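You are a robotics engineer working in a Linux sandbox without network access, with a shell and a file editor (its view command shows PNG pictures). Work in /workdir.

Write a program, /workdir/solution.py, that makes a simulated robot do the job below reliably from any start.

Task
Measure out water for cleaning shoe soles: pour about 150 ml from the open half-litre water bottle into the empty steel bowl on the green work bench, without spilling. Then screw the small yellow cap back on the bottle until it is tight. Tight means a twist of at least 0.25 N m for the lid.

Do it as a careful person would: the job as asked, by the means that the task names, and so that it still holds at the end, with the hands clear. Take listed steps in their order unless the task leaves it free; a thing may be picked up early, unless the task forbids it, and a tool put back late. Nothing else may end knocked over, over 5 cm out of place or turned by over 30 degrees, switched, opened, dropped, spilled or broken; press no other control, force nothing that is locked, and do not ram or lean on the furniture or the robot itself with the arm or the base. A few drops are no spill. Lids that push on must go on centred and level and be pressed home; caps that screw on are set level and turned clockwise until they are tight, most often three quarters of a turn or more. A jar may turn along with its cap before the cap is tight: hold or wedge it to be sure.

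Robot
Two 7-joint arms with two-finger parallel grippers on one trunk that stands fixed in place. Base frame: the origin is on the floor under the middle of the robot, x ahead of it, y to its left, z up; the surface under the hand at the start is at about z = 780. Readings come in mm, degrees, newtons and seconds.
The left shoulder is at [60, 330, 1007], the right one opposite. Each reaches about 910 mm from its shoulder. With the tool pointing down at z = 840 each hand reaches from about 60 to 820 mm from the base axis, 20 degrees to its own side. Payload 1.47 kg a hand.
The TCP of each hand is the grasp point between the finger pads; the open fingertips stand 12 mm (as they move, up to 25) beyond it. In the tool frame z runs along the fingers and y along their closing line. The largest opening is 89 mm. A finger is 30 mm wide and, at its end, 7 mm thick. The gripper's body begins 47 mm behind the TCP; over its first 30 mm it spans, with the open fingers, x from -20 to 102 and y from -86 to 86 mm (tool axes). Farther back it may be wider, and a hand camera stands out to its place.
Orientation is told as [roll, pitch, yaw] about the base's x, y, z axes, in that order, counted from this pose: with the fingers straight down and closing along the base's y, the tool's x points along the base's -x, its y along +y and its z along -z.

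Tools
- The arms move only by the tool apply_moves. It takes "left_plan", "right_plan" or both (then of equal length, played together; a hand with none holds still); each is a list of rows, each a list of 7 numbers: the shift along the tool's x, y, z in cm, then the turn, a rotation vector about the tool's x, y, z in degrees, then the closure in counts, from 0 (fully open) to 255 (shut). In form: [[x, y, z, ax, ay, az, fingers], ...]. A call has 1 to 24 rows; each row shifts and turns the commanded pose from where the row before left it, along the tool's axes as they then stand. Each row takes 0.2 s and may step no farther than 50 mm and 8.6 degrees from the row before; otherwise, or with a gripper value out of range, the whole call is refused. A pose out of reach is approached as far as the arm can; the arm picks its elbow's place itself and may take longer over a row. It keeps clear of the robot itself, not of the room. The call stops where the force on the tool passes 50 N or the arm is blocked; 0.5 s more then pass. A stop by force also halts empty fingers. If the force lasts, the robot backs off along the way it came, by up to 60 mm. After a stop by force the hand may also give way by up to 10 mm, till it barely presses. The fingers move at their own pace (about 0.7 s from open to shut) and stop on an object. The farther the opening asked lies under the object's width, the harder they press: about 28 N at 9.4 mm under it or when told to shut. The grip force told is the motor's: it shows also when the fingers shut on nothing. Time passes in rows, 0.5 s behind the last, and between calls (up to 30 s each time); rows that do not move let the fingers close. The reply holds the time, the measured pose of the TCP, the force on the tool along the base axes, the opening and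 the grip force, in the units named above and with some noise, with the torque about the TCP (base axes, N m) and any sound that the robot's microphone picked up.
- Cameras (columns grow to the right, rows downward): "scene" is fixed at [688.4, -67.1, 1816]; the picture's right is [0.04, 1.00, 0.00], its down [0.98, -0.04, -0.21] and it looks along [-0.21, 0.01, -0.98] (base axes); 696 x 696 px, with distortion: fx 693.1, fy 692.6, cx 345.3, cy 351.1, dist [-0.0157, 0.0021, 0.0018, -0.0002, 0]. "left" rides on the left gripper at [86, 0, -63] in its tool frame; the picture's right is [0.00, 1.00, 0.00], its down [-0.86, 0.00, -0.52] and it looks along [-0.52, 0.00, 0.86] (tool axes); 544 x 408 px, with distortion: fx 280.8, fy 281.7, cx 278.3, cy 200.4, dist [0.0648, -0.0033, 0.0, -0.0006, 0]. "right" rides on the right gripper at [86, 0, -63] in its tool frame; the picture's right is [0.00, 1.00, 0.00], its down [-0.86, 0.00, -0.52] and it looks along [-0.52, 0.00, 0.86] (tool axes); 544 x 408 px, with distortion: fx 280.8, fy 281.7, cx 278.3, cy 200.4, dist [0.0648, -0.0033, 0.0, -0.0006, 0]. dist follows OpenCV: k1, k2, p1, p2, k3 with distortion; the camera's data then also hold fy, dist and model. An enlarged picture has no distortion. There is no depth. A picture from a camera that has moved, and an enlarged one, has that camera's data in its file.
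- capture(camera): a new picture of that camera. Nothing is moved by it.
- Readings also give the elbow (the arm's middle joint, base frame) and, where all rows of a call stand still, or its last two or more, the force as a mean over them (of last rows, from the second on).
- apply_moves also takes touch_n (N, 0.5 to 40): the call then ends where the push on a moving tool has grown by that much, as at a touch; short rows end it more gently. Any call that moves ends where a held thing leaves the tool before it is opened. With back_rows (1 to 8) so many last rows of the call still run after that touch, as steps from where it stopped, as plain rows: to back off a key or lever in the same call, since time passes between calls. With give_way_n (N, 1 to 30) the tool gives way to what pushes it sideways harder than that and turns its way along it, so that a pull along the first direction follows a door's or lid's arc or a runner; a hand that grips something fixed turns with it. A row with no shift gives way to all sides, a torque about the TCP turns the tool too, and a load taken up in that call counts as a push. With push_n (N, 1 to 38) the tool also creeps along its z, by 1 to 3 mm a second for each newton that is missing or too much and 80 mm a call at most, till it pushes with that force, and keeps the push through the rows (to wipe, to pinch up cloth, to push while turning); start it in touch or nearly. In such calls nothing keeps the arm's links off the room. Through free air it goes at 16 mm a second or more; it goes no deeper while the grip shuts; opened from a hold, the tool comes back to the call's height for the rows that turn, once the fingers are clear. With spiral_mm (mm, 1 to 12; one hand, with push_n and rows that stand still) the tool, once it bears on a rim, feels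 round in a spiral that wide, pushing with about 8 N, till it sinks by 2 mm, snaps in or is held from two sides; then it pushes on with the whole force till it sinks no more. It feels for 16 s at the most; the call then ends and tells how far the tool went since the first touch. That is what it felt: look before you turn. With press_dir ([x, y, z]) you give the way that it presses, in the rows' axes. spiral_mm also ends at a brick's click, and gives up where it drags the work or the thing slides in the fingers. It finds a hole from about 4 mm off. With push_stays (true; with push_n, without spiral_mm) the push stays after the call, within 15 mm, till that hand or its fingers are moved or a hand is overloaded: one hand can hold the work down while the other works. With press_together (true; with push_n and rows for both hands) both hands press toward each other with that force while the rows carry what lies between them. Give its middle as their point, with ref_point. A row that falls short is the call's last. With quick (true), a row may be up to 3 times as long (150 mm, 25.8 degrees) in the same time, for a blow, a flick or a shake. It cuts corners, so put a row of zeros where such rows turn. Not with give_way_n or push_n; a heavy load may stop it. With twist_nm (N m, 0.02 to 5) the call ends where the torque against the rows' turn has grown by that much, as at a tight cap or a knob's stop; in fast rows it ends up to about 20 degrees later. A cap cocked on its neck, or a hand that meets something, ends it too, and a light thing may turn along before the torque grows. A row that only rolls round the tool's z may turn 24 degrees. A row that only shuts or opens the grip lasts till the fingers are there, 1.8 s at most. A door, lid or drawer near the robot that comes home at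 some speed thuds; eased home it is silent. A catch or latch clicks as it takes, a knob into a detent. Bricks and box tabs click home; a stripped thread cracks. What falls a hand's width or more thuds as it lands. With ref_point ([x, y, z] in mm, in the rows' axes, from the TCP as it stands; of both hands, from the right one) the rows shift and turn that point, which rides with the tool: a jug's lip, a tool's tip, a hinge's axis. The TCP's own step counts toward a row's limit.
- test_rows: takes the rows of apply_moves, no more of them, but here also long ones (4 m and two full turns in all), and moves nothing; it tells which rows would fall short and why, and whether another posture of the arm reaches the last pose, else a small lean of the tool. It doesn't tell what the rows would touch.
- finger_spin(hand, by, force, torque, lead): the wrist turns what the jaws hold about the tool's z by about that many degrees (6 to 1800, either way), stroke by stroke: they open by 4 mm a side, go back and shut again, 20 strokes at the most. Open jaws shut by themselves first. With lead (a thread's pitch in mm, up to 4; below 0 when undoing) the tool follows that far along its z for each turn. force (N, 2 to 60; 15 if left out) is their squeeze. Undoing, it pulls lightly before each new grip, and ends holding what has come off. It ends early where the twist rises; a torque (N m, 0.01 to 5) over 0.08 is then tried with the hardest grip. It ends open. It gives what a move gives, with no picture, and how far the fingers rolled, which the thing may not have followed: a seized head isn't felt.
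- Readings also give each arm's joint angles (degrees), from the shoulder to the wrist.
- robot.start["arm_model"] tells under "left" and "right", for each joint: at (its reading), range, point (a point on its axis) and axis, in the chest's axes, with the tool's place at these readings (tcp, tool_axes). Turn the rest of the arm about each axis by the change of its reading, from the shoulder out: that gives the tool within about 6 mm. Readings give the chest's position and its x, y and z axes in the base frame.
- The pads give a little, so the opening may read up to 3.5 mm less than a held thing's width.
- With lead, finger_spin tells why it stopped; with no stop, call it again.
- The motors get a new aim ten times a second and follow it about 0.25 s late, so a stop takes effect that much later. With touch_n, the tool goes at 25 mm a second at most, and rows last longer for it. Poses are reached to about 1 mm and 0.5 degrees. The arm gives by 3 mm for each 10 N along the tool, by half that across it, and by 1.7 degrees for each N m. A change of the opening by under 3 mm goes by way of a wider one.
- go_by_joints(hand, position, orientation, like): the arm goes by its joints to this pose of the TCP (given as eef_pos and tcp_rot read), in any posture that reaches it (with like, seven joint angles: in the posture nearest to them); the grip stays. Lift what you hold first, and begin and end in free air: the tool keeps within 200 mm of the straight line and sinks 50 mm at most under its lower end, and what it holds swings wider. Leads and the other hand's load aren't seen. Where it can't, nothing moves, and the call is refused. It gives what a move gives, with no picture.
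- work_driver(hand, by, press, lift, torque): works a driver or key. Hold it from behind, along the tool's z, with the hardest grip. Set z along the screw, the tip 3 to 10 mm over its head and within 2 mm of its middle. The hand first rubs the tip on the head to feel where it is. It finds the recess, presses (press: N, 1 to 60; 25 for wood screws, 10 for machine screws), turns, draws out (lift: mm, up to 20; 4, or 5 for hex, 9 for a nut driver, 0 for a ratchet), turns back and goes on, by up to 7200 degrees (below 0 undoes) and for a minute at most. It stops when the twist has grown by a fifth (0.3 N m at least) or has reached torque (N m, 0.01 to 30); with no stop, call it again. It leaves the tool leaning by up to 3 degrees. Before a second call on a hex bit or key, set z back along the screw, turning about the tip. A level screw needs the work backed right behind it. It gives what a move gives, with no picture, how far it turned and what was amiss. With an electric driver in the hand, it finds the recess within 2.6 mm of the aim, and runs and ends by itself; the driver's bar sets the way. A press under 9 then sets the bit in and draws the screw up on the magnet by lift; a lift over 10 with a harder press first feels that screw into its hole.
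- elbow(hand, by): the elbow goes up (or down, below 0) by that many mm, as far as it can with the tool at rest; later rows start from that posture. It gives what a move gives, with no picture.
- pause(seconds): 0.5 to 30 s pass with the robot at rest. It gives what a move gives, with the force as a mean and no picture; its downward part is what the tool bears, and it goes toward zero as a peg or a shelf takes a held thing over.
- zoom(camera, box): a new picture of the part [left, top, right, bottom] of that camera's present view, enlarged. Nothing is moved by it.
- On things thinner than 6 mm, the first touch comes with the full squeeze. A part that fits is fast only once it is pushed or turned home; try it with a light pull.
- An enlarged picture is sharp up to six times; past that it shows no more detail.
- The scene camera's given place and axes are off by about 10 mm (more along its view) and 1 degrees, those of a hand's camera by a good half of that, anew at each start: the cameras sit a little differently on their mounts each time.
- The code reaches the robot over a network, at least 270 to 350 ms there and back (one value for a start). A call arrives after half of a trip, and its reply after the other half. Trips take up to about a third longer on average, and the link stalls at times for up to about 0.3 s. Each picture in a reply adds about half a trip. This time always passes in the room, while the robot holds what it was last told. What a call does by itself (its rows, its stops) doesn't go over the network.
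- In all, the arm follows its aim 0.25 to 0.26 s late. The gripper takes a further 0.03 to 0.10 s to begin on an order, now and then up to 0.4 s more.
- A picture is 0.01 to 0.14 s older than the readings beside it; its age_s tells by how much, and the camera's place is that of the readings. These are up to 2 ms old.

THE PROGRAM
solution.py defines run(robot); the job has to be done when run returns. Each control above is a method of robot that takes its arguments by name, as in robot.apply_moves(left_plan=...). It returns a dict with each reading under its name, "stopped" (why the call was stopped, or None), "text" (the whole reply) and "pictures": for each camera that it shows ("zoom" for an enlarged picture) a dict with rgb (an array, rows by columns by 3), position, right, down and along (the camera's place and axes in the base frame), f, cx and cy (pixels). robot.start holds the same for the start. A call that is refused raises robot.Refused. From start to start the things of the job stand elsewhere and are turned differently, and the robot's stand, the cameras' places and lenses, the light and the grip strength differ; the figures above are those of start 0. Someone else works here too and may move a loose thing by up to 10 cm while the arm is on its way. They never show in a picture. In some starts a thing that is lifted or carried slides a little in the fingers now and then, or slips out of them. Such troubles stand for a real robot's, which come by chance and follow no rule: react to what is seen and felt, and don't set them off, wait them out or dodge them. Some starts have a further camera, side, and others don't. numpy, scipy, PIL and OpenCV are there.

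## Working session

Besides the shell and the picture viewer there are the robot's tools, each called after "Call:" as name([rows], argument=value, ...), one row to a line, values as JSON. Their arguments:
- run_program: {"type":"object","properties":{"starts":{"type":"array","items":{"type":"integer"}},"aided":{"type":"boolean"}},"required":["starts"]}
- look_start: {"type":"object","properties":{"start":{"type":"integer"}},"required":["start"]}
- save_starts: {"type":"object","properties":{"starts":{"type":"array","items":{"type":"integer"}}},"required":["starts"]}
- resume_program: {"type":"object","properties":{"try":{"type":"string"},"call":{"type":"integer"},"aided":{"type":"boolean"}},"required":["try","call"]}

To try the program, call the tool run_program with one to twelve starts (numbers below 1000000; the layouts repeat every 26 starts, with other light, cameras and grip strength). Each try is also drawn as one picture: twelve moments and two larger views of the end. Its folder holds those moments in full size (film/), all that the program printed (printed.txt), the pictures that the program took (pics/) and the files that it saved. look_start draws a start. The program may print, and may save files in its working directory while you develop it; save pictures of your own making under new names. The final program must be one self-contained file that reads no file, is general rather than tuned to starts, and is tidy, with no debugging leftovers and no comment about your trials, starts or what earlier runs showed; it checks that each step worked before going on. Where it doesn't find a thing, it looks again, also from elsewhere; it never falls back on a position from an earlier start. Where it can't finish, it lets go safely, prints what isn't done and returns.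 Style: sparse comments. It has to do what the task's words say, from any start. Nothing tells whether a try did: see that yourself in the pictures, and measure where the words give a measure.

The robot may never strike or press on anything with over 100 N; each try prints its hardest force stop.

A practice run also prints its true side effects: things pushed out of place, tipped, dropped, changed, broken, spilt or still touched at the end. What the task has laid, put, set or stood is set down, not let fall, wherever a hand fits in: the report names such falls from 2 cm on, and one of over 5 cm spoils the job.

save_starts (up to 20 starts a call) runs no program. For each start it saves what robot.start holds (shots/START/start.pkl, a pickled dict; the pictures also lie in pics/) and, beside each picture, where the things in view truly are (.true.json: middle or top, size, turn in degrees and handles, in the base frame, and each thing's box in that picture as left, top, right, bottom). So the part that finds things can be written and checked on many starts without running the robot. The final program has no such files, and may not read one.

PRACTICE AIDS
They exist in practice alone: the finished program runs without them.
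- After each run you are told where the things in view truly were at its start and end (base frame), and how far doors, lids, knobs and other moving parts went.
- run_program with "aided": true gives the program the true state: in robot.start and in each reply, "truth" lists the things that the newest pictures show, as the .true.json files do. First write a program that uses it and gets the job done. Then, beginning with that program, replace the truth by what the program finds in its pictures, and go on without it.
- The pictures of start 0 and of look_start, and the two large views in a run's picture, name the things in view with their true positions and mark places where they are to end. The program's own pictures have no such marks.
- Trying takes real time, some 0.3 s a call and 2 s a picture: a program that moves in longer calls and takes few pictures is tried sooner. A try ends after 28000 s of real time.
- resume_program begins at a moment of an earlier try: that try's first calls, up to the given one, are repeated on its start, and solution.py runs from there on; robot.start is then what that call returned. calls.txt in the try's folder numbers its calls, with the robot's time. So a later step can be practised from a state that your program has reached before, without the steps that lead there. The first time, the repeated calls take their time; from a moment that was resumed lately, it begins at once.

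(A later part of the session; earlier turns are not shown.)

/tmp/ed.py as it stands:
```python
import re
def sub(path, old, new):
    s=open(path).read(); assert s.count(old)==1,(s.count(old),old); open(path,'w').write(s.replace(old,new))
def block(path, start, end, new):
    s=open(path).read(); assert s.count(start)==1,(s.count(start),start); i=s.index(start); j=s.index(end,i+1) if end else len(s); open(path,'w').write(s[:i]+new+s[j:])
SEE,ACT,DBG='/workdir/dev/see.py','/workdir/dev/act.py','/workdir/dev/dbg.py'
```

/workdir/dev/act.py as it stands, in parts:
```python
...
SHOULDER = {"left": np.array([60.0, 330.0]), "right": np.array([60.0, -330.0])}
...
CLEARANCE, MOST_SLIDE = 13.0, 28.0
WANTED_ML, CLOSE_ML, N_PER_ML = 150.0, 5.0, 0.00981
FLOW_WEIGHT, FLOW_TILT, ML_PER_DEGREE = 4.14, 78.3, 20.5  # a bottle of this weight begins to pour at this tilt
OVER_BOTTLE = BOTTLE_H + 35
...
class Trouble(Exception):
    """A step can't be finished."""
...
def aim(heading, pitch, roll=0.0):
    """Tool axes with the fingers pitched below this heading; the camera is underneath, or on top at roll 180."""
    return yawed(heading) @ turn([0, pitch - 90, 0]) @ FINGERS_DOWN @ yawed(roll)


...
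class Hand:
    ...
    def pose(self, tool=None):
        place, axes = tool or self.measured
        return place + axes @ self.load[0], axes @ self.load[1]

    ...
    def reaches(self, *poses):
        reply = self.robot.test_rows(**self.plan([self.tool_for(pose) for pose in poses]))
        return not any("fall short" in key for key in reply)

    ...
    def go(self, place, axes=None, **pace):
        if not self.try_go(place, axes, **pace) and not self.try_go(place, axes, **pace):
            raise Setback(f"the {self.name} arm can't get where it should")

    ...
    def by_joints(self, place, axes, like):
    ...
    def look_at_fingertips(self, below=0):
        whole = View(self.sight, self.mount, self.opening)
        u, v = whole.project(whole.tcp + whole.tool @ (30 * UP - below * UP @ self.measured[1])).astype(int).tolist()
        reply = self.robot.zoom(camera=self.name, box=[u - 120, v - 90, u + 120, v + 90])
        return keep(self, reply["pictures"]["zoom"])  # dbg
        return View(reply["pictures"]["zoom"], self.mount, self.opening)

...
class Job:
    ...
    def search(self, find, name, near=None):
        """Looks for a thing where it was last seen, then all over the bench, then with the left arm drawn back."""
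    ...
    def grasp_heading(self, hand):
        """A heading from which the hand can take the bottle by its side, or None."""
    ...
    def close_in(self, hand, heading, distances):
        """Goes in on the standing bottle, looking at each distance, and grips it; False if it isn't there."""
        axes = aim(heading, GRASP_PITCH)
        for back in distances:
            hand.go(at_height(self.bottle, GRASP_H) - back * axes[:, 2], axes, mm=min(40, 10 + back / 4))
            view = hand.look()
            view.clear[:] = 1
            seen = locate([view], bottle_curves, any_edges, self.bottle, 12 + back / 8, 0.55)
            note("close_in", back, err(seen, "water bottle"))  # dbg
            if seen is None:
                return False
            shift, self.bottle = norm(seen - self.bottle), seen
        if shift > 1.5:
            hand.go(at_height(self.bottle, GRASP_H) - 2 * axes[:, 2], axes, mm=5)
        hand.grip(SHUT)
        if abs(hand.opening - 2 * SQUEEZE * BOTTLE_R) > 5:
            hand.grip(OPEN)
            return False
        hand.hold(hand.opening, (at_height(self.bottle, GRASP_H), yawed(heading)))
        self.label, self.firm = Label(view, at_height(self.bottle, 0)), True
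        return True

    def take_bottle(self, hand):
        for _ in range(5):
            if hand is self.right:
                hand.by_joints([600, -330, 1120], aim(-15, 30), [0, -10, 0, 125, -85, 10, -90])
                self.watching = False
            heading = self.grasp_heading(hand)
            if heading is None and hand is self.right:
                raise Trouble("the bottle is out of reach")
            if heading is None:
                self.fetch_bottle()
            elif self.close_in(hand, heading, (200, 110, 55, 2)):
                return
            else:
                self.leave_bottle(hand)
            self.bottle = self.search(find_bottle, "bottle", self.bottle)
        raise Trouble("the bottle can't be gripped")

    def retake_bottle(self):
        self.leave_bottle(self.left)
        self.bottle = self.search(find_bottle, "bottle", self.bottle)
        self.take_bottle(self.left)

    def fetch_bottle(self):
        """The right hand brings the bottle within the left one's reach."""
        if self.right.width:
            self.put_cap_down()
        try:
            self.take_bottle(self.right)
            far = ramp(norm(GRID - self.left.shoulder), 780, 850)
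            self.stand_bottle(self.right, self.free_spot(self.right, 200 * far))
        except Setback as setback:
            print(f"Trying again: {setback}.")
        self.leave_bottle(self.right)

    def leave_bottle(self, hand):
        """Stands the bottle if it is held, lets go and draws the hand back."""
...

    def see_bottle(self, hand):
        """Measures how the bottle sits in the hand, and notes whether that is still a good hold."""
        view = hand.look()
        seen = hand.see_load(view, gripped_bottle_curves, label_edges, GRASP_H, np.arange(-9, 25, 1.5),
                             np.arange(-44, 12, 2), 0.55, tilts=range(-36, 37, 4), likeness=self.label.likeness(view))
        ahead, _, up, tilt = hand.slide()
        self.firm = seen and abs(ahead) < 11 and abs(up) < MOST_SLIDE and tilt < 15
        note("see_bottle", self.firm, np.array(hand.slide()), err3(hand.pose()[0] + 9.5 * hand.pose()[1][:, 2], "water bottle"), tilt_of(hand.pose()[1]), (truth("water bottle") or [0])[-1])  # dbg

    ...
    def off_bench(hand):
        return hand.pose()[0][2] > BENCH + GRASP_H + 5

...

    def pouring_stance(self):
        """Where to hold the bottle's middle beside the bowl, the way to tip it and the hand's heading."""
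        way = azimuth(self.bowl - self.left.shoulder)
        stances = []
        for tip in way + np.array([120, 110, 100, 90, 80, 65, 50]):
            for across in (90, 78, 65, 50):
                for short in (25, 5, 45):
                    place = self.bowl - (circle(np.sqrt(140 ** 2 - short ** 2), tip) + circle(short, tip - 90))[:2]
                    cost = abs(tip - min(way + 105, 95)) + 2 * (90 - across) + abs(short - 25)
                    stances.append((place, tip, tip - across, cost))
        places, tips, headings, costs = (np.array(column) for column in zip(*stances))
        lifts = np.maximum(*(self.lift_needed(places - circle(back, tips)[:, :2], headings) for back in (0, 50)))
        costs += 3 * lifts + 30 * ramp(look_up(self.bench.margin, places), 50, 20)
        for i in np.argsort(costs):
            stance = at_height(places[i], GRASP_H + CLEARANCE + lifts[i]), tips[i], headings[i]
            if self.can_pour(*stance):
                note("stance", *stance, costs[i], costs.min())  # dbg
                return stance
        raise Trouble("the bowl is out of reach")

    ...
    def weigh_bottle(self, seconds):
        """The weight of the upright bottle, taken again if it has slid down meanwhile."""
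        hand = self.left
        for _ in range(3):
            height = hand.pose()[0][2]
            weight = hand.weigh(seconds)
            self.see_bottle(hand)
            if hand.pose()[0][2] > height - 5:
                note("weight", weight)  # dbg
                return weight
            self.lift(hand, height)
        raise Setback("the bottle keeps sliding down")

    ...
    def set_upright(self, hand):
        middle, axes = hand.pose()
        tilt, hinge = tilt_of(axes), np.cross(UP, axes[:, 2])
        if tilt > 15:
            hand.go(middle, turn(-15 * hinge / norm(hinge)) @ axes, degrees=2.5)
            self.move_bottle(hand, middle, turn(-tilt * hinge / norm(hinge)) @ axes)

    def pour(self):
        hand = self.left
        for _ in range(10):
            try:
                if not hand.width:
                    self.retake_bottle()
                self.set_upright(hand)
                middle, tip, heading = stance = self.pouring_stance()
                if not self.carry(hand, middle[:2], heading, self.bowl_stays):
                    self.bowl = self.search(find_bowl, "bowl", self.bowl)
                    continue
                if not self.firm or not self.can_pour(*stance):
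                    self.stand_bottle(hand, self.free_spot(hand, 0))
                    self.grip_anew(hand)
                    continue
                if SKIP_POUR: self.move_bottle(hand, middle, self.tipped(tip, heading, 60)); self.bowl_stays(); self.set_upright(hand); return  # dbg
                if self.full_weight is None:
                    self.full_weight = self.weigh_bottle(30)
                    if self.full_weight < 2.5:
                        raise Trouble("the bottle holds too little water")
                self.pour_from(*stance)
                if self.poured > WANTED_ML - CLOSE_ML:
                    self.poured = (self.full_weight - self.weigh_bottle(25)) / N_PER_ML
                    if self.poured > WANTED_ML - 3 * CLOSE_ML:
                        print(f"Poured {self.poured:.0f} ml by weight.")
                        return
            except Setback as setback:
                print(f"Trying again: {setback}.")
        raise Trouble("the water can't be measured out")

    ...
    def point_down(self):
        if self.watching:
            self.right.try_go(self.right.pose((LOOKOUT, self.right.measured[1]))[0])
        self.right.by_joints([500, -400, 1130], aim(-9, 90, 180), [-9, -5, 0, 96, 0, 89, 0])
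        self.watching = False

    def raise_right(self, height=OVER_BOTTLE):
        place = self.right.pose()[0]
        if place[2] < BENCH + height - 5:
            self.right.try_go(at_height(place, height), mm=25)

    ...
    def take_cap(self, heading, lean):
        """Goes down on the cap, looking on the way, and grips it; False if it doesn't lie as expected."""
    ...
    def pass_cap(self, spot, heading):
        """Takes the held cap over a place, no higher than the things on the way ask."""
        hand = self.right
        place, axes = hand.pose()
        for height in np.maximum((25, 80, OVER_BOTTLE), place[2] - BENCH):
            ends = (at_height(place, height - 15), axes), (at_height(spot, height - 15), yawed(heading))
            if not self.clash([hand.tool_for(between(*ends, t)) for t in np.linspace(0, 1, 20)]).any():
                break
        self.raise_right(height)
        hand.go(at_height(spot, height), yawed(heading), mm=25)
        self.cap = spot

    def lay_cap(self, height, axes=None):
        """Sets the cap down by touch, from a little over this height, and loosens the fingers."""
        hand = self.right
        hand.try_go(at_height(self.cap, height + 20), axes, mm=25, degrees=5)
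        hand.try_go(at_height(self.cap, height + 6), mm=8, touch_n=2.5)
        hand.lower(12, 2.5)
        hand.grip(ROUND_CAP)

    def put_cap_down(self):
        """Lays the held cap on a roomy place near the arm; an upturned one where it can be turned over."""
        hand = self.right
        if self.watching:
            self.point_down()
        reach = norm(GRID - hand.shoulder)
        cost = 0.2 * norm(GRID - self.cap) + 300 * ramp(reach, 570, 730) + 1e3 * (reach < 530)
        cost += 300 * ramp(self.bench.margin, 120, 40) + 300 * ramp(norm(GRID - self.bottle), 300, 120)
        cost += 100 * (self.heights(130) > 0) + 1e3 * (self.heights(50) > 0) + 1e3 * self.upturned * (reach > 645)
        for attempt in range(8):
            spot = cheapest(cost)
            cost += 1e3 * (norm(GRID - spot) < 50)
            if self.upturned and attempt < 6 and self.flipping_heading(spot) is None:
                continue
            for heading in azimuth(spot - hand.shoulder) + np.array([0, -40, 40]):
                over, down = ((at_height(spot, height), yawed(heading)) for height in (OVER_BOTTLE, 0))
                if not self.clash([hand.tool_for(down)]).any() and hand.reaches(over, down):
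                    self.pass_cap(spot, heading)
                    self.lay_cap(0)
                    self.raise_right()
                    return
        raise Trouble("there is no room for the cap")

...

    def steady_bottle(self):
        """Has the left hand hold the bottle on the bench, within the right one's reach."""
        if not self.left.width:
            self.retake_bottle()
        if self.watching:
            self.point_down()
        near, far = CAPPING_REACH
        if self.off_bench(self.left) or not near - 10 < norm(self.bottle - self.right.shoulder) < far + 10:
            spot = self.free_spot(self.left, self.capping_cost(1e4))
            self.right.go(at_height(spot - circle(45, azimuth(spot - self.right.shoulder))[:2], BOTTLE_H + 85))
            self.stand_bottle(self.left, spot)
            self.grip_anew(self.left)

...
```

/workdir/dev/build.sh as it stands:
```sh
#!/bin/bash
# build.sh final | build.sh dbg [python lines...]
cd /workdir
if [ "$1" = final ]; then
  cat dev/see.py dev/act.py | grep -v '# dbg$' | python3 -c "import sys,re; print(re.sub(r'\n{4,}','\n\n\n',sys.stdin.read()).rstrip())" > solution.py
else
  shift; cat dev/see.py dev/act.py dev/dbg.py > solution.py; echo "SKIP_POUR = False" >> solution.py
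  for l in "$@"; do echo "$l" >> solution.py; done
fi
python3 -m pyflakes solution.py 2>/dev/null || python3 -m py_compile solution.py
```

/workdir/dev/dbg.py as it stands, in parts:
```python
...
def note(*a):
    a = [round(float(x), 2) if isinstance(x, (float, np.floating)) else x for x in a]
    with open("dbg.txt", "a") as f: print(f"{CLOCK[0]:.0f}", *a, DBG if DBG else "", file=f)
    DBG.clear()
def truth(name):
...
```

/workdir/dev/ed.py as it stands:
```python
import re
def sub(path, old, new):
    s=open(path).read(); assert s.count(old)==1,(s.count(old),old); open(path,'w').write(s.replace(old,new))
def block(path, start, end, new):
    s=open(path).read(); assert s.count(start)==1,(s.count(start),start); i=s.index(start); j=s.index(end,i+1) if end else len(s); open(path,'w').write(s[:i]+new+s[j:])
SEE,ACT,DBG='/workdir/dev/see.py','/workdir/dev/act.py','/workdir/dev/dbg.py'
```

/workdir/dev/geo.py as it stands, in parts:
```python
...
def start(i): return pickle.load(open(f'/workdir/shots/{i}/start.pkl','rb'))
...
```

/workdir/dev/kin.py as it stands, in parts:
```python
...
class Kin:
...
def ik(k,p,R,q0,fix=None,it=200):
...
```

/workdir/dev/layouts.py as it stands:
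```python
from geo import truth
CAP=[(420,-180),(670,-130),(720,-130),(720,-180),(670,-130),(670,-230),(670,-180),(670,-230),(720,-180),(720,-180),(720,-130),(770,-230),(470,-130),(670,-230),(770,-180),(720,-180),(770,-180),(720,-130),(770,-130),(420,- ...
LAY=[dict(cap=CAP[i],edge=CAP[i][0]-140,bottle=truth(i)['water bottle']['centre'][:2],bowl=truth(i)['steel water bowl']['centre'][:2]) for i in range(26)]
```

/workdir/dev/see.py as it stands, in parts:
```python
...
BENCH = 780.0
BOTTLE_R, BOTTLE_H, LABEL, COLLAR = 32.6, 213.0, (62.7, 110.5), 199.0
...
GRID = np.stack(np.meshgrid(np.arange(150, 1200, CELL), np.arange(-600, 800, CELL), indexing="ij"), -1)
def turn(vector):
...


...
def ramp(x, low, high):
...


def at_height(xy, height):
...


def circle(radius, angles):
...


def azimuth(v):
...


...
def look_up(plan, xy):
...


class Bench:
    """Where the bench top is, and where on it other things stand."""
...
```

```bash
cd /workdir && cp dev/act.py dev/act_v4.py && cp dev/see.py dev/see_v4.py && python3 - <<'E'
import sys; sys.path.insert(0,'dev')
import numpy as np
from kin import Kin, ik
from geo import start
import importlib.util
sp=importlib.util.spec_from_file_location('s','dev/solution_030.py'); S=importlib.util.module_from_spec(sp); sp.loader.exec_module(S)
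np.set_printoptions(precision=0,suppress=True,linewidth=200)
K=Kin(start(1)['arm_model']['left'])
for p,h,pi in (((690,200,1140),0,12),((690,200,1140),5,12),((690,200,1140),5,15),((690,180,1140),0,15)):
    q=ik(K,np.array(p,float),S.aim(h,pi),[10,0,0,115,-130,15,-45],fix=2); print(p,h,pi,q)
# natural (elbow in plane) joint angles for stances
from layouts import LAY
for i,l in enumerate(LAY):
    b=np.array(l['bowl']); way=S.azimuth(b-S.SHOULDER['left']); out=[]
    for d in (120,110):
        for short in (25,45):
            tip=way+d; place=b-(S.circle(np.sqrt(140**2-short**2),tip)+S.circle(short,tip-90))[:2]
            q=[20,40,0,100,-120,25,-45]; res=[]
            for t in (0,30,60,87):
                R=S.turn(t*S.circle(1,tip+90))@S.aim(tip-90,25)
                q=ik(K,np.r_[place,890.],R,q,fix=2,it=100)
                if q is None: break
            out.append('  --  ' if q is None else f"{q[4]:.0f}/{q[3]:.0f}")
    print(i,b,l['edge'],out)
E
```

```text
(690, 200, 1140) 0 12 [  11.    1.    0.  110. -132.   14.  -45.]
(690, 200, 1140) 5 12 [  13.    1.    0.  112. -121.   20.  -54.]
(690, 200, 1140) 5 15 [  12.    1.    0.  111. -113.   18.  -62.]
(690, 180, 1140) 0 15 [  12.    2.    0.  109. -118.   13.  -58.]
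0 [362. 180.] 280 ['-129/168', '-123/169', '-141/175', '-135/177']
1 [882. 200.] 530 ['  --  ', '  --  ', '-170/56', '-171/66']
2 [893. 307.] 580 ['  --  ', '  --  ', '-170/55', '-171/66']
3 [772. 251.] 580 ['-154/92', '-154/97', '-170/100', '-170/105']
4 [605. 208.] 530 ['-152/130', '-150/134', '-166/137', '-165/141']
5 [790. 297.] 530 ['-154/88', '-154/93', '-171/96', '-170/101']
6 [643. 136.] 530 ['-153/118', '-152/122', '-168/125', '-167/129']
7 [735. 160.] 530 ['-154/98', '-154/103', '-170/105', '-169/110']
8 [707. 271.] 580 ['-154/110', '-153/114', '-169/117', '-168/121']
9 [743. 485.] 580 ['-154/97', '-154/102', '-170/104', '-170/109']
10 [689. 498.] 580 ['-154/110', '-153/114', '-169/116', '-168/121']
11 [726. 232.] 630 ['-154/104', '-153/109', '-170/111', '-169/116']
12 [711. 262.] 330 ['-154/109', '-153/113', '-169/116', '-168/120']
13 [736. 297.] 530 ['-154/103', '-154/108', '-170/110', '-169/115']
14 [706. 151.] 630 ['-154/105', '-153/109', '-170/112', '-169/117']
15 [718. 250.] 580 ['-154/107', '-153/111', '-169/114', '-169/118']
16 [834. 335.] 630 ['-153/72', '-153/79', '-171/82', '-171/89']
17 [926. 388.] 580 ['  --  ', '  --  ', '  --  ', '-169/44']
18 [747. 332.] 630 ['-154/100', '-154/105', '-170/108', '-169/113']
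19 [496. 241.] 280 ['-144/151', '-141/154', '-158/158', '-156/161']
20 [738. 362.] 530 ['-154/102', '-154/107', '-170/110', '-169/115']
21 [860.  47.] 580 ['  --  ', '  --  ', '-155/2', '-170/58']
22 [683. 186.] 530 ['-154/112', '-153/117', '-169/119', '-168/124']
23 [787. 196.] 530 ['-154/85', '-154/91', '-171/93', '-170/99']
24 [735. 197.] 530 ['-154/100', '-154/105', '-170/107', '-169/112']
25 [761. 386.] 630 ['-154/96', '-154/101', '-170/103', '-170/109']
```

```bash
cd /workdir && python3 - <<'E'
import sys; sys.path.insert(0,'dev')
from ed import *
sub(ACT,'WANTED_ML, CLOSE_ML, N_PER_ML = 150.0, 5.0, 0.00981','WANTED_ML, CLOSE_ML, N_PER_ML = 150.0, 8.0, 0.00981')
sub(ACT,'WANTED_ML - 3 * CLOSE_ML','WANTED_ML - 2 * CLOSE_ML')
sub(ACT,'self.bottle, 12 + back / 8, 0.55)','self.bottle, 12 + back / 8, 0.42 + back / 1500)')
sub(ACT,'''                self.watching = False
            heading = self.grasp_heading(hand)
            if heading is None and hand is self.right:
                raise Trouble("the bottle is out of reach")
            if heading is None:
                self.fetch_bottle()
            elif self.close_in(hand, heading, (200, 110, 55, 2)):
                return
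            else:
                self.leave_bottle(hand)
            self.bottle''','''                self.watching = False
            else:
                hand.by_joints([690, 200, 1140], aim(0, 12), [11, 1, 0, 110, -132, 14, -45])
            heading = self.grasp_heading(hand)
            if heading is not None and self.close_in(hand, heading, (200, 110, 55, 2)):
                return
            self.leave_bottle(hand)
            if heading is None and hand is self.right:
                raise Trouble("the bottle is out of reach")
            if heading is None:
                self.fetch_bottle()
            self.bottle''')
sub(ACT,'''    def see_bottle(self, hand):''','''    def recover(self, setback):
        """Stands a lifted bottle after a setback, so that the arm takes it again in a fresh posture."""
        print(f"Trying again: {setback}.")
        if self.left.width and self.off_bench(self.left):
            with suppress(Setback):
                self.leave_bottle(self.left)

    def see_bottle(self, hand):''')
block(ACT,'    def pouring_stance(self):','        places, tips, headings, costs','''    def pouring_stance(self, shunned_tips):
        """Where to hold the bottle's middle beside the bowl, the way to tip it and the hand's heading."""
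        way = azimuth(self.bowl - self.left.shoulder)
        stances = []
        for round_by in (120, 110, 100, 90, 80, 65, 50):
            tip = way + round_by
            strain = 120 - round_by + 40 * (round_by < 110)  # under 110 the forearm's roll nears its end
            for across in (90, 78, 65, 50):
                for short in (25, 45, 5):
                    place = self.bowl - (circle(np.sqrt(140 ** 2 - short ** 2), tip) + circle(short, tip - 90))[:2]
                    cost = strain + 2 * (90 - across) + abs(short - 30) + sum(40 * (abs(shunned_tips - tip) < 4))
                    stances.append((place, tip, tip - across, cost))
''')
sub(ACT,'''        hand = self.left
        for _ in range(10):
            try:
                if not hand.width:
                    self.retake_bottle()
                self.set_upright(hand)
                middle, tip, heading = stance = self.pouring_stance()
''','''        hand, tip, shunned_tips = self.left, np.nan, []
        for _ in range(10):
            try:
                if not hand.width:
                    self.retake_bottle()
                self.set_upright(hand)
                middle, tip, heading = stance = self.pouring_stance(np.array(shunned_tips))
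''')
sub(ACT,'''                print(f"Trying again: {setback}.")
        raise Trouble("the water''','''                shunned_tips.append(tip)
                self.recover(setback)
        raise Trouble("the water''')
sub(ACT,'''                print(f"Trying again: {setback}.")
            self.raise_right()
''','''                self.recover(setback)
            self.raise_right()
''')
sub(ACT,'np.maximum((25, 80, OVER_BOTTLE), place[2] - BENCH):','np.clip(place[2] - BENCH, (25, 80, OVER_BOTTLE), OVER_BOTTLE):')
sub(ACT,'''        """Lays the held cap on a roomy place near the arm; an upturned one where it can be turned over."""''','''        """Lays the held cap on a roomy place well on the bench; an upturned one where it can be turned over."""''')
sub(ACT,'''300 * ramp(reach, 570, 730) + 1e3 * (reach < 530)
        cost += 300 * ramp(self.bench.margin, 120, 40) +''','''600 * ramp(reach, 680, 780) + 1e3 * (reach < 530)
        cost += 500 * ramp(self.bench.margin, 220, 40) +''')
sub(ACT,'''            self.right.go(at_height(spot - circle(45, azimuth(spot - self.right.shoulder))[:2], BOTTLE_H + 85))
''','''            self.lift_cap_clear()
''')
sub(ACT,'''    def steady_bottle(self):''','''    def lift_cap_clear(self):
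        """Takes the held cap high enough for the bottle to pass beneath, drawing it in no more than the reach asks."""
        hand = self.right
        place, axes = hand.pose()
        way = azimuth(place[:2] - hand.shoulder)
        places = [at_height(place - circle(inward, way), BOTTLE_H + 85) for inward in range(0, 151, 30)]
        hand.go(next((high for high in places if hand.reaches((high, axes))), places[-1]), mm=25)

    def steady_bottle(self):''')
open(DBG,'a').write('''def CARRY_TEST(n=6):
    """turns the cap upside down once, then carries it about with the plain grip"""
    global shows_hollow
    real, flip, done = shows_hollow, Job.flip_cap, []
    shows_hollow = lambda v, c: real(v, c) or not done
    Job.pour = lambda self: None
    def f(self, h):
        flip(self, h)
        if done: return
        done.append(1); hand = self.right; self.upturned = True
        for i in range(n):
            self.cap = self.search(find_cap, "cap", self.cap); self.point_down()
            way = azimuth(self.cap - hand.shoulder)
            try:
                ok = self.take_cap(way, (18, 6, 30)[i % 3]); note("CARRY", ok, hand.opening)
                if not ok: continue
                home = self.cap
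                for d in ((20, 90), (0, -60), (0, 0)):
                    self.pass_cap(home + d, way + d[1] / 5); hand.look_at_fingertips(); t = truth("lid")
                    note("  at", (np.array(t[0]) - hand.measured[0]) @ hand.measured[1], t[3], hand.opening)
                self.lay_cap(0)
            except Setback as s: note("LOST", s)
            self.raise_right()
    Job.flip_cap = f
''')
E
dev/build.sh dbg "SKIP_POUR = True" "CARRY_TEST(6)"
```

```text
(no output)
```

Call:
run_program(starts=[1,4,12], aided=true)

```text
start 1: the program ran to its end; ended at 270 s after 151 calls; force stops 0; side effects: none; picture: runs/032_start1/film.png
truly, at the start (base frame, mm): water bottle middle [747.0, -64.0, 886.0], turned -141.0 degrees; steel water bowl middle [882.0, 200.0, 813.0], turned -45.0 degrees
truly, at the end (base frame, mm): water bottle middle [746.0, 80.0, 886.0], turned -131.0 degrees; steel water bowl middle [882.0, 200.0, 813.0], turned -45.0 degrees; lid middle [691.0, -212.0, 786.0], turned 112.0 degrees; sole brush middle [850.0, -278.0, 797.0], turned -70.0 degrees; right bench drawer middle [706.0, -37.0, 662.0], slid to 0.0 (shut 0.0, open 330.0)
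truly, parts that move: left small cupboard door turns from 0 (shut) to 112 (open) degrees: 0 at the start, 0 to 0 on the way, 0 at the end; right small cupboard door turns from 0 (shut) to 112 (open) degrees: 0 at the start, 0 to 0 on the way, 0 at the end; right bench drawer slides from 0 (shut) to 330 (open) mm: 0 at the start, 0 to 0 on the way, 0 at the end; middle bench drawer slides from 0 (shut) to 330 (open) mm: 0 at the start, 0 to 0 on the way, 0 at the end
Not done: screwing the cap on, because the cap is nowhere to be seen.

start 4: the program ran to its end; ended at 717 s after 374 calls; force stops 0; side effects: none; picture: runs/032_start4/film.png
truly, at the start (base frame, mm): water bottle middle [823.0, 54.0, 886.0], turned 76.0 degrees; steel water bowl middle [605.0, 208.0, 813.0], turned 9.0 degrees
truly, at the end (base frame, mm): water bottle middle [621.0, -165.0, 886.0], turned 44.0 degrees; steel water bowl middle [605.0, 208.0, 813.0], turned 9.0 degrees; lid middle [621.0, -165.0, 990.0], turned 74.0 degrees; sole brush middle [722.0, -230.0, 797.0], turned -70.0 degrees
truly, parts that move: left small cupboard door turns from 0 (shut) to 112 (open) degrees: 0 at the start, 0 to 0 on the way, 0 at the end; right small cupboard door turns from 0 (shut) to 112 (open) degrees: 0 at the start, 0 to 0 on the way, 0 at the end; right bench drawer slides from 0 (shut) to 330 (open) mm: 0 at the start, 0 to 0 on the way, 0 at the end
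The cap is screwed down tight.

start 12: the program ran to its end; ended at 733 s after 370 calls; force stops 0; side effects: none; picture: runs/032_start12/film.png
truly, at the start (base frame, mm): water bottle middle [749.0, -129.0, 886.0], turned 44.0 degrees; steel water bowl middle [711.0, 262.0, 813.0], turned 53.0 degrees
truly, at the end (base frame, mm): water bottle middle [517.0, 79.0, 886.0], turned 50.0 degrees; steel water bowl middle [711.0, 262.0, 813.0], turned 53.0 degrees; lid middle [517.0, 79.0, 990.0], turned 3.0 degrees; sole brush middle [650.0, -283.0, 797.0], turned -70.0 degrees
truly, parts that move: left small cupboard door turns from 0 (shut) to 112 (open) degrees: 0 at the start, 0 to 0 on the way, 0 at the end; right small cupboard door turns from 0 (shut) to 112 (open) degrees: 0 at the start, 0 to 0 on the way, 0 at the end
The cap is screwed down tight.
```

```bash
cd /workdir && grep -h -v "see_bottle\|close_in" runs/032_start1/dbg.txt | cut -c1-200 | tail -32; echo; grep -h "CARRY\|  at\|LOST" runs/032_start4/dbg.txt runs/032_start12/dbg.txt | cut -c1-100
```

```text
2 mount [ 2.5 -7.9  3.8] [ 0.5  0.3 -0.3] 0.91 
4 mount [ 1.6  6.4 -5.3] [-0.7 -0.2 -0.1] 1.0 
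4 survey [-5.6 -2.8] [-6.9 -2.9] [ 665.3 -130.9] [0.67, 0.87, 0.83, 0.83, 1.0, 1.0, 0.74, 1.0, 1.0, 1.0, 1.0]
29 carry [747.  -64.1 877. ] [746.  80.] 13.0 [0. 0.] [1.0]
49 set_down -0.25 [-0.6 -0.1] 
64 cap 110 18.59 0 [1.  0.8] True ([670.0, -130.0, 786.0], [780.0, 793.0], -90.0, 0) [1.0]
96 cap 110 108.67 65 [-1.4  0.6] True ([670.0, -130.0, 786.0], [780.0, 793.0], -90.0, 0) [1.0, 0.95]
98 cap 35 108.67 65 [-0.5 -0.1] True ([670.0, -130.0, 786.0], [780.0, 793.0], -90.0, 0) [0.82]
101 cap 0 108.67 65 [-0.1 -0.5] True ([670.0, -130.0, 786.0], [780.0, 793.0], -90.0, 0) [0.8]
118 on side [ 664.  -112.3  808.8] ([677.0, -128.0, 796.0], [778.0, 814.0], 19.0, 90) 
124 swung [ 674.8 -144.1  810.2] ([676.0, -128.0, 796.0], [778.0, 814.0], 19.0, 90) 
138 flipped [ 667.6 -121.3  809.1] ([671.0, -130.0, 786.0], [780.0, 793.0], 120.0, 180) 
145 search cap [ 669.6 -122.7] [-1.4  7.3] [0.93]
154 cap 110 18.78 18 [-0.  -0.7] True ([671.0, -130.0, 786.0], [780.0, 793.0], 120.0, 180) [0.82]
156 cap 35 18.78 18 [-1.3 -0.7] True ([671.0, -130.0, 786.0], [780.0, 793.0], 120.0, 180) [0.84]
159 cap 0 18.78 18 [-2.2 -1.1] True ([671.0, -130.0, 786.0], [780.0, 793.0], 120.0, 180) [0.82]
164 CARRY True 30.9 
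169   at [-2.8  0.9 24.1] 180 30.9 
172   at [-2.3 -0.3 24.6] 180 30.9 
175   at [-3.   0.2 23.7] 180 30.9 
192 search cap [ 670.3 -123.4] [-0.7  5.6] [1.0]
202 cap 110 18.71 6 [-0.6 -0.6] True ([671.0, -129.0, 786.0], [780.0, 793.0], 120.0, 180) [0.91]
204 cap 35 18.71 6 [-1.2 -0.2] True ([671.0, -129.0, 786.0], [780.0, 793.0], 120.0, 180) [0.86]
207 cap 0 18.71 6 [-2.  -1.1] True ([671.0, -129.0, 786.0], [780.0, 793.0], 120.0, 180) [0.89]
211 CARRY True 30.9 
217 off right [ -2.6 -13.6   0.3] {'right hand out of reach, approached as f': 'row 5 (row 5: the arm is stretched; short by 6.0 mm and 1.0 degrees)'} 
218 off right [ -3.1 -10.8  -1.6] {'right hand out of reach, approached as f': 'row 1 (row 1: the arm is stretched; short by 12.0 mm and 2.0 degrees)'} 
218 LOST the right arm can't get where it should 
244 search cap None None 
247 off right [-0.  -0.2 -6.5] {'right hand out of reach, approached as f': 'row 2 (row 2: the arm is stretched; short by 6.0 mm and 0.0 degrees)'} 

217 CARRY True 31.0 
221   at [-2.7  1.1 23.8] 180 31.0 
224   at [-2.7 -0.1 23.5] 180 31.0 
227   at [-3.5 -0.1 24.1] 179 31.0 
263 CARRY True 30.7 
267   at [-0.2 -0.4 21.1] 180 30.7 
271   at [ 0.3 -0.6 20.6] 180 30.7 
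273   at [ 0.3  0.4 20.9] 180 30.7 
311 CARRY True 30.9 
315   at [-8.6  0.3 23.2] 180 30.9 
318   at [-8.2 -0.6 23.4] 180 30.9 
320   at [-8.  -0.2 23.7] 180 30.9 
358 CARRY True 30.7 
361   at [-3.   0.3 24.1] 180 30.7 
365   at [-2.9  0.1 23.7] 180 30.7 
367   at [-3.5 -0.1 24.2] 180 30.7 
404 CARRY True 30.8 
408   at [ 0.4 -0.8 23.5] 180 30.8 
411   at [ 0.9 -0.1 23.6] 180 30.8 
413   at [ 0.9 -0.3 23. ] 180 30.8 
451 CARRY True 30.7 
455   at [-7.4 -0.2 25.3] 180 30.7 
458   at [-7.  -0.8 25.6] 180 30.7 
460   at [-6.7 -0.3 24.7] 180 30.7 
262 CARRY True 31.9 
265   at [-3.7  0.4 23.6] 180 31.9 
268   at [-3.6 -0.6 23.2] 180 31.9 
270   at [-3.9 -0.  23.3] 180 31.9 
310 CARRY True 31.6 
316   at [-0.   0.2 21.8] 180 31.6 
320   at [-0.5  0.1 21.7] 180 31.6 
322   at [-0.   0.3 21.4] 180 31.6 
364 CARRY True 31.6 
366   at [-6.6  0.  24. ] 180 31.6 
370   at [-6.6 -0.2 24. ] 180 31.6 
372   at [-6.6  0.3 24. ] 180 31.6 
412 CARRY True 31.7 
414   at [-3.  -0.5 23.3] 180 31.7 
417   at [-2.7  0.4 23.9] 180 31.7 
420   at [-3.1 -0.6 23.3] 180 31.7 
462 CARRY True 31.3 
467   at [ 0.7  0.  23.1] 180 31.3 
472   at [ 0.9 -0.2 22. ] 180 31.3 
474   at [ 0.3 -0.1 21.9] 180 31.3 
517 CARRY True 31.8 
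519   at [-6.9 -0.3 23.6] 180 31.8 
522   at [-6.9 -0.8 22.8] 180 31.8 
525   at [-7.3 -0.2 23.7] 180 31.8 
```

```bash
cd /workdir && dev/build.sh dbg
```

```text
(no output)
```

Call:
run_program(starts=[104,105,106,113,114,115,120,121,122,123,125,129], aided=true)

```text
start 104: the program ran to its end; ended at 47 s after 27 calls; force stops 0; side effects: none; picture: runs/033_start104/film.png
truly, at the start (base frame, mm): water bottle middle [715.0, -131.0, 886.0], turned 179.0 degrees; steel water bowl middle [362.0, 180.0, 813.0], turned 24.0 degrees; lid middle [420.0, -180.0, 786.0], turned -90.0 degrees
truly, at the end (base frame, mm): water bottle middle [715.0, -131.0, 886.0], turned 179.0 degrees; steel water bowl middle [362.0, 180.0, 813.0], turned 24.0 degrees; sole brush middle [646.0, -280.0, 797.0], turned -70.0 degrees; lid middle [420.0, -180.0, 786.0], turned -90.0 degrees; left small cupboard door middle [824.0, 259.0, 1002.0], turned to 0.0 degrees (shut 0.0, open 112.0)
truly, parts that move: left small cupboard door turns from 0 (shut) to 112 (open) degrees: 0 at the start, 0 to 0 on the way, 0 at the end; right small cupboard door turns from 0 (shut) to 112 (open) degrees: 0 at the start, 0 to 0 on the way, 0 at the end
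pouring_stance(np.array(shunned_tips))
                                    ~~~~~~~~~~~~~~~~~~~^^^^^^^^^^^^^^^^^^^^^^^^
  File "solution.py", line 1048, in pouring_stance
    costs += 3 * lifts + 30 * ramp(look_up(self.bench.margin, places), 50, 20)
numpy._core._exceptions._UFuncOutputCastingError: Cannot cast ufunc 'add' output from dtype('float64') to dtype('int64') with casting rule 'same_kind'

start 105: the program ran to its end; ended at 49 s after 29 calls; force stops 0; side effects: none; picture: runs/033_start105/film.png
truly, at the start (base frame, mm): water bottle middle [747.0, -64.0, 886.0], turned -141.0 degrees; steel water bowl middle [882.0, 200.0, 813.0], turned -45.0 degrees
truly, at the end (base frame, mm): water bottle middle [747.0, -66.0, 886.0], turned -143.0 degrees; steel water bowl middle [882.0, 200.0, 813.0], turned -45.0 degrees
truly, parts that move: left small cupboard door turns from 0 (shut) to 112 (open) degrees: 0 at the start, 0 to 0 on the way, 0 at the end; right small cupboard door turns from 0 (shut) to 112 (open) degrees: 0 at the start, 0 to 0 on the way, 0 at the end; right bench drawer slides from 0 (shut) to 330 (open) mm: 0 at the start, 0 to 0 on the way, 0 at the end
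pouring_stance(np.array(shunned_tips))
                                    ~~~~~~~~~~~~~~~~~~~^^^^^^^^^^^^^^^^^^^^^^^^
  File "solution.py", line 1048, in pouring_stance
    costs += 3 * lifts + 30 * ramp(look_up(self.bench.margin, places), 50, 20)
numpy._core._exceptions._UFuncOutputCastingError: Cannot cast ufunc 'add' output from dtype('float64') to dtype('int64') with casting rule 'same_kind'

start 106: the program ran to its end; ended at 47 s after 27 calls; force stops 0; side effects: none; picture: runs/033_start106/film.png
truly, at the start (base frame, mm): water bottle middle [846.0, 141.0, 886.0], turned 156.0 degrees; steel water bowl middle [893.0, 307.0, 813.0], turned 67.0 degrees
truly, at the end (base frame, mm): water bottle middle [846.0, 141.0, 886.0], turned 157.0 degrees; steel water bowl middle [893.0, 307.0, 813.0], turned 67.0 degrees
truly, parts that move: right bench drawer slides from 0 (shut) to 330 (open) mm: 0 at the start, 0 to 0 on the way, 0 at the end; middle bench drawer slides from 0 (shut) to 330 (open) mm: 0 at the start, 0 to 0 on the way, 0 at the end; right small cupboard door turns from 0 (shut) to 112 (open) degrees: 0 at the start, 0 to 0 on the way, 0 at the end; left small cupboard door turns from 0 (shut) to 112 (open) degrees: 0 at the start, 0 to 0 on the way, 0 at the end
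pouring_stance(np.array(shunned_tips))
                                    ~~~~~~~~~~~~~~~~~~~^^^^^^^^^^^^^^^^^^^^^^^^
  File "solution.py", line 1048, in pouring_stance
    costs += 3 * lifts + 30 * ramp(look_up(self.bench.margin, places), 50, 20)
numpy._core._exceptions._UFuncOutputCastingError: Cannot cast ufunc 'add' output from dtype('float64') to dtype('int64') with casting rule 'same_kind'

start 113: the program ran to its end; ended at 43 s after 26 calls; force stops 0; side effects: none; picture: runs/033_start113/film.png
truly, at the start (base frame, mm): water bottle middle [858.0, 50.0, 886.0], turned -83.0 degrees; steel water bowl middle [743.0, 485.0, 813.0], turned 170.0 degrees
truly, at the end (base frame, mm): water bottle middle [858.0, 49.0, 886.0], turned -84.0 degrees; steel water bowl middle [743.0, 485.0, 813.0], turned 170.0 degrees
truly, parts that move: right bench drawer slides from 0 (shut) to 330 (open) mm: 0 at the start, 0 to 0 on the way, 0 at the end; right small cupboard door turns from 0 (shut) to 112 (open) degrees: 0 at the start, 0 to 0 on the way, 0 at the end; left small cupboard door turns from 0 (shut) to 112 (open) degrees: 0 at the start, 0 to 0 on the way, 0 at the end; middle bench drawer slides from 0 (shut) to 330 (open) mm: 0 at the start, 0 to 0 on the way, 0 at the end
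pouring_stance(np.array(shunned_tips))
                                    ~~~~~~~~~~~~~~~~~~~^^^^^^^^^^^^^^^^^^^^^^^^
  File "solution.py", line 1048, in pouring_stance
    costs += 3 * lifts + 30 * ramp(look_up(self.bench.margin, places), 50, 20)
numpy._core._exceptions._UFuncOutputCastingError: Cannot cast ufunc 'add' output from dtype('float64') to dtype('int64') with casting rule 'same_kind'

start 114: the program ran to its end; ended at 42 s after 25 calls; force stops 0; side effects: none; picture: runs/033_start114/film.png
truly, at the start (base frame, mm): water bottle middle [786.0, 237.0, 886.0], turned -29.0 degrees; steel water bowl middle [689.0, 498.0, 813.0], turned -129.0 degrees
truly, at the end (base frame, mm): water bottle middle [786.0, 236.0, 886.0], turned -30.0 degrees; steel water bowl middle [689.0, 498.0, 813.0], turned -129.0 degrees
truly, parts that move: middle bench drawer slides from 0 (shut) to 330 (open) mm: 0 at the start, 0 to 0 on the way, 0 at the end; right bench drawer slides from 0 (shut) to 330 (open) mm: 0 at the start, 0 to 0 on the way, 0 at the end; left small cupboard door turns from 0 (shut) to 112 (open) degrees: 0 at the start, 0 to 0 on the way, 0 at the end; right small cupboard door turns from 0 (shut) to 112 (open) degrees: 0 at the start, 0 to 0 on the way, 0 at the end
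pouring_stance(np.array(shunned_tips))
                                    ~~~~~~~~~~~~~~~~~~~^^^^^^^^^^^^^^^^^^^^^^^^
  File "solution.py", line 1048, in pouring_stance
    costs += 3 * lifts + 30 * ramp(look_up(self.bench.margin, places), 50, 20)
numpy._core._exceptions._UFuncOutputCastingError: Cannot cast ufunc 'add' output from dtype('float64') to dtype('int64') with casting rule 'same_kind'

start 115: the program ran to its end; ended at 43 s after 25 calls; force stops 0; side effects: none; picture: runs/033_start115/film.png
truly, at the start (base frame, mm): water bottle middle [809.0, -50.0, 886.0], turned -109.0 degrees; steel water bowl middle [726.0, 232.0, 813.0], turned 120.0 degrees
truly, at the end (base frame, mm): water bottle middle [809.0, -50.0, 886.0], turned -109.0 degrees; steel water bowl middle [726.0, 232.0, 813.0], turned 120.0 degrees
truly, parts that move: right bench drawer slides from 0 (shut) to 330 (open) mm: 0 at the start, 0 to 0 on the way, 0 at the end; right small cupboard door turns from 0 (shut) to 112 (open) degrees: 0 at the start, 0 to 0 on the way, 0 at the end
pouring_stance(np.array(shunned_tips))
                                    ~~~~~~~~~~~~~~~~~~~^^^^^^^^^^^^^^^^^^^^^^^^
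  File "solution.py", line 1048, in pouring_stance
    costs += 3 * lifts + 30 * ramp(look_up(self.bench.margin, places), 50, 20)
numpy._core._exceptions._UFuncOutputCastingError: Cannot cast ufunc 'add' output from dtype('float64') to dtype('int64') with casting rule 'same_kind'

start 120: the program ran to its end; ended at 41 s after 25 calls; force stops 0; side effects: none; picture: runs/033_start120/film.png
truly, at the start (base frame, mm): water bottle middle [694.0, 107.0, 886.0], turned -93.0 degrees; steel water bowl middle [834.0, 335.0, 813.0], turned 73.0 degrees
truly, at the end (base frame, mm): water bottle middle [694.0, 107.0, 886.0], turned -92.0 degrees; steel water bowl middle [834.0, 335.0, 813.0], turned 73.0 degrees
truly, parts that move: right bench drawer slides from 0 (shut) to 330 (open) mm: 0 at the start, 0 to 0 on the way, 0 at the end; middle bench drawer slides from 0 (shut) to 330 (open) mm: 0 at the start, 0 to 0 on the way, 0 at the end
pouring_stance(np.array(shunned_tips))
                                    ~~~~~~~~~~~~~~~~~~~^^^^^^^^^^^^^^^^^^^^^^^^
  File "solution.py", line 1048, in pouring_stance
    costs += 3 * lifts + 30 * ramp(look_up(self.bench.margin, places), 50, 20)
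numpy._core._exceptions._UFuncOutputCastingError: Cannot cast ufunc 'add' output from dtype('float64') to dtype('int64') with casting rule 'same_kind'

start 121: the program ran to its end; ended at 46 s after 27 calls; force stops 0; side effects: none; picture: runs/033_start121/film.png
truly, at the start (base frame, mm): water bottle middle [781.0, 141.0, 886.0], turned 79.0 degrees; steel water bowl middle [926.0, 388.0, 813.0], turned -75.0 degrees
truly, at the end (base frame, mm): water bottle middle [781.0, 140.0, 886.0], turned 78.0 degrees; steel water bowl middle [926.0, 388.0, 813.0], turned -75.0 degrees
truly, parts that move: right bench drawer slides from 0 (shut) to 330 (open) mm: 0 at the start, 0 to 0 on the way, 0 at the end; middle bench drawer slides from 0 (shut) to 330 (open) mm: 0 at the start, 0 to 0 on the way, 0 at the end; right small cupboard door turns from 0 (shut) to 112 (open) degrees: 0 at the start, 0 to 0 on the way, 0 at the end; left small cupboard door turns from 0 (shut) to 112 (open) degrees: 0 at the start, 0 to 0 on the way, 0 at the end
pouring_stance(np.array(shunned_tips))
                                    ~~~~~~~~~~~~~~~~~~~^^^^^^^^^^^^^^^^^^^^^^^^
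  File "solution.py", line 1048, in pouring_stance
    costs += 3 * lifts + 30 * ramp(look_up(self.bench.margin, places), 50, 20)
numpy._core._exceptions._UFuncOutputCastingError: Cannot cast ufunc 'add' output from dtype('float64') to dtype('int64') with casting rule 'same_kind'

start 122: the program ran to its end; ended at 100 s after 64 calls; force stops 0; side effects: none; picture: runs/033_start122/film.png
truly, at the start (base frame, mm): water bottle middle [852.0, -118.0, 886.0], turned 97.0 degrees; steel water bowl middle [747.0, 332.0, 813.0], turned 88.0 degrees
truly, at the end (base frame, mm): water bottle middle [743.0, -48.0, 886.0], turned 104.0 degrees; steel water bowl middle [747.0, 332.0, 813.0], turned 88.0 degrees
truly, parts that move: right bench drawer slides from 0 (shut) to 330 (open) mm: 0 at the start, 0 to 0 on the way, 0 at the end; right small cupboard door turns from 0 (shut) to 112 (open) degrees: 0 at the start, 0 to 0 on the way, 0 at the end
pouring_stance(np.array(shunned_tips))
                                    ~~~~~~~~~~~~~~~~~~~^^^^^^^^^^^^^^^^^^^^^^^^
  File "solution.py", line 1048, in pouring_stance
    costs += 3 * lifts + 30 * ramp(look_up(self.bench.margin, places), 50, 20)
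numpy._core._exceptions._UFuncOutputCastingError: Cannot cast ufunc 'add' output from dtype('float64') to dtype('int64') with casting rule 'same_kind'

start 123: the program ran to its end; ended at 46 s after 25 calls; force stops 0; side effects: none; picture: runs/033_start123/film.png
truly, at the start (base frame, mm): water bottle middle [701.0, -175.0, 886.0], turned -3.0 degrees; steel water bowl middle [496.0, 241.0, 813.0], turned 180.0 degrees; lid middle [420.0, -280.0, 786.0], turned -90.0 degrees
truly, at the end (base frame, mm): water bottle middle [701.0, -175.0, 886.0], turned -3.0 degrees; steel water bowl middle [496.0, 241.0, 813.0], turned 180.0 degrees; lid middle [420.0, -280.0, 786.0], turned -90.0 degrees; sole brush middle [784.0, -380.0, 797.0], turned -70.0 degrees; right small cupboard door middle [824.0, -119.0, 1002.0], turned to 0.0 degrees (shut 0.0, open 112.0)
truly, parts that move: right small cupboard door turns from 0 (shut) to 112 (open) degrees: 0 at the start, 0 to 0 on the way, 0 at the end; left small cupboard door turns from 0 (shut) to 112 (open) degrees: 0 at the start, 0 to 0 on the way, 0 at the end
pouring_stance(np.array(shunned_tips))
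                                    ~~~~~~~~~~~~~~~~~~~^^^^^^^^^^^^^^^^^^^^^^^^
  File "solution.py", line 1048, in pouring_stance
    costs += 3 * lifts + 30 * ramp(look_up(self.bench.margin, places), 50, 20)
numpy._core._exceptions._UFuncOutputCastingError: Cannot cast ufunc 'add' output from dtype('float64') to dtype('int64') with casting rule 'same_kind'

start 125: the program ran to its end; ended at 45 s after 25 calls; force stops 0; side effects: none; picture: runs/033_start125/film.png
truly, at the start (base frame, mm): water bottle middle [626.0, -232.0, 886.0], turned 41.0 degrees; steel water bowl middle [860.0, 47.0, 813.0], turned -87.0 degrees
truly, at the end (base frame, mm): water bottle middle [626.0, -233.0, 886.0], turned 41.0 degrees; steel water bowl middle [860.0, 47.0, 813.0], turned -87.0 degrees; sole brush middle [769.0, -330.0, 797.0], turned -70.0 degrees; lid middle [720.0, -230.0, 786.0], turned -90.0 degrees
truly, parts that move: right bench drawer slides from 0 (shut) to 330 (open) mm: 0 at the start, 0 to 0 on the way, 0 at the end
pouring_stance(np.array(shunned_tips))
                                    ~~~~~~~~~~~~~~~~~~~^^^^^^^^^^^^^^^^^^^^^^^^
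  File "solution.py", line 1048, in pouring_stance
    costs += 3 * lifts + 30 * ramp(look_up(self.bench.margin, places), 50, 20)
numpy._core._exceptions._UFuncOutputCastingError: Cannot cast ufunc 'add' output from dtype('float64') to dtype('int64') with casting rule 'same_kind'

start 129: the program ran to its end; ended at 43 s after 25 calls; force stops 0; side effects: none; picture: runs/033_start129/film.png
truly, at the start (base frame, mm): water bottle middle [763.0, 74.0, 886.0], turned -101.0 degrees; steel water bowl middle [761.0, 386.0, 813.0], turned -89.0 degrees
truly, at the end (base frame, mm): water bottle middle [763.0, 74.0, 886.0], turned -101.0 degrees; steel water bowl middle [761.0, 386.0, 813.0], turned -89.0 degrees
truly, parts that move: right bench drawer slides from 0 (shut) to 330 (open) mm: 0 at the start, 0 to 0 on the way, 0 at the end; middle bench drawer slides from 0 (shut) to 330 (open) mm: 0 at the start, 0 to 0 on the way, 0 at the end; right small cupboard door turns from 0 (shut) to 112 (open) degrees: 0 at the start, 0 to 0 on the way, 0 at the end
pouring_stance(np.array(shunned_tips))
                                    ~~~~~~~~~~~~~~~~~~~^^^^^^^^^^^^^^^^^^^^^^^^
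  File "solution.py", line 1048, in pouring_stance
    costs += 3 * lifts + 30 * ramp(look_up(self.bench.margin, places), 50, 20)
numpy._core._exceptions._UFuncOutputCastingError: Cannot cast ufunc 'add' output from dtype('float64') to dtype('int64') with casting rule 'same_kind'
```

```bash
cd /workdir && python3 - <<'E'
import sys; sys.path.insert(0,'dev')
from ed import *
sub(ACT,'''        costs += 3 * lifts + 30 * ramp(look_up(self.bench.margin, places), 50, 20)''','''        costs = costs + 3 * lifts + 30 * ramp(look_up(self.bench.margin, places), 50, 20)''')
E
dev/build.sh final && python3 - <<'E'
import sys; sys.path[:0]=['.','dev']
import numpy as np, types, solution as S
from layouts import LAY
j=S.Job.__new__(S.Job); j.bench=S.Bench(); j.left=types.SimpleNamespace(shoulder=S.SHOULDER['left'],reaches=lambda *p:True); j.right=types.SimpleNamespace(width=None,shoulder=S.SHOULDER['right'])
for i in (0,9,17):
    l=LAY[i]; j.bowl=np.array(l['bowl']); j.cap=np.array(l['cap'],float); j.bench.margin=np.maximum(S.GRID[...,0]-l['edge'],0)
    for sh in ([],[np.nan],[S.azimuth(j.bowl-j.left.shoulder)+120]): print(i,sh,j.pouring_stance(np.array(sh)))
E
dev/build.sh dbg
```

```text
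0 [] (array([345.66698513,  40.95600471, 890.        ]), np.float64(93.5869266614859), np.float64(3.5869266614859043))
0 [nan] (array([345.66698513,  40.95600471, 890.        ]), np.float64(93.5869266614859), np.float64(3.5869266614859043))
0 [np.float64(93.5869266614859)] (array([321.77038393,  45.9045937 , 890.        ]), np.float64(83.5869266614859), np.float64(-6.413073338514096))
9 [] (array([818.22106938, 366.92463965, 890.        ]), np.float64(132.78613563759208), np.float64(42.78613563759208))
9 [nan] (array([818.22106938, 366.92463965, 890.        ]), np.float64(132.78613563759208), np.float64(42.78613563759208))
9 [np.float64(132.78613563759208)] (array([796.57472117, 355.65646807, 890.        ]), np.float64(122.78613563759208), np.float64(32.78613563759208))
17 [] (array([981.92586504, 259.65555088, 890.        ]), np.float64(123.83163945039036), np.float64(33.831639450390355))
17 [nan] (array([981.92586504, 259.65555088, 890.        ]), np.float64(123.83163945039036), np.float64(33.831639450390355))
17 [np.float64(123.83163945039036)] (array([958.78944579, 251.8939669 , 890.        ]), np.float64(113.83163945039036), np.float64(23.831639450390355))
```

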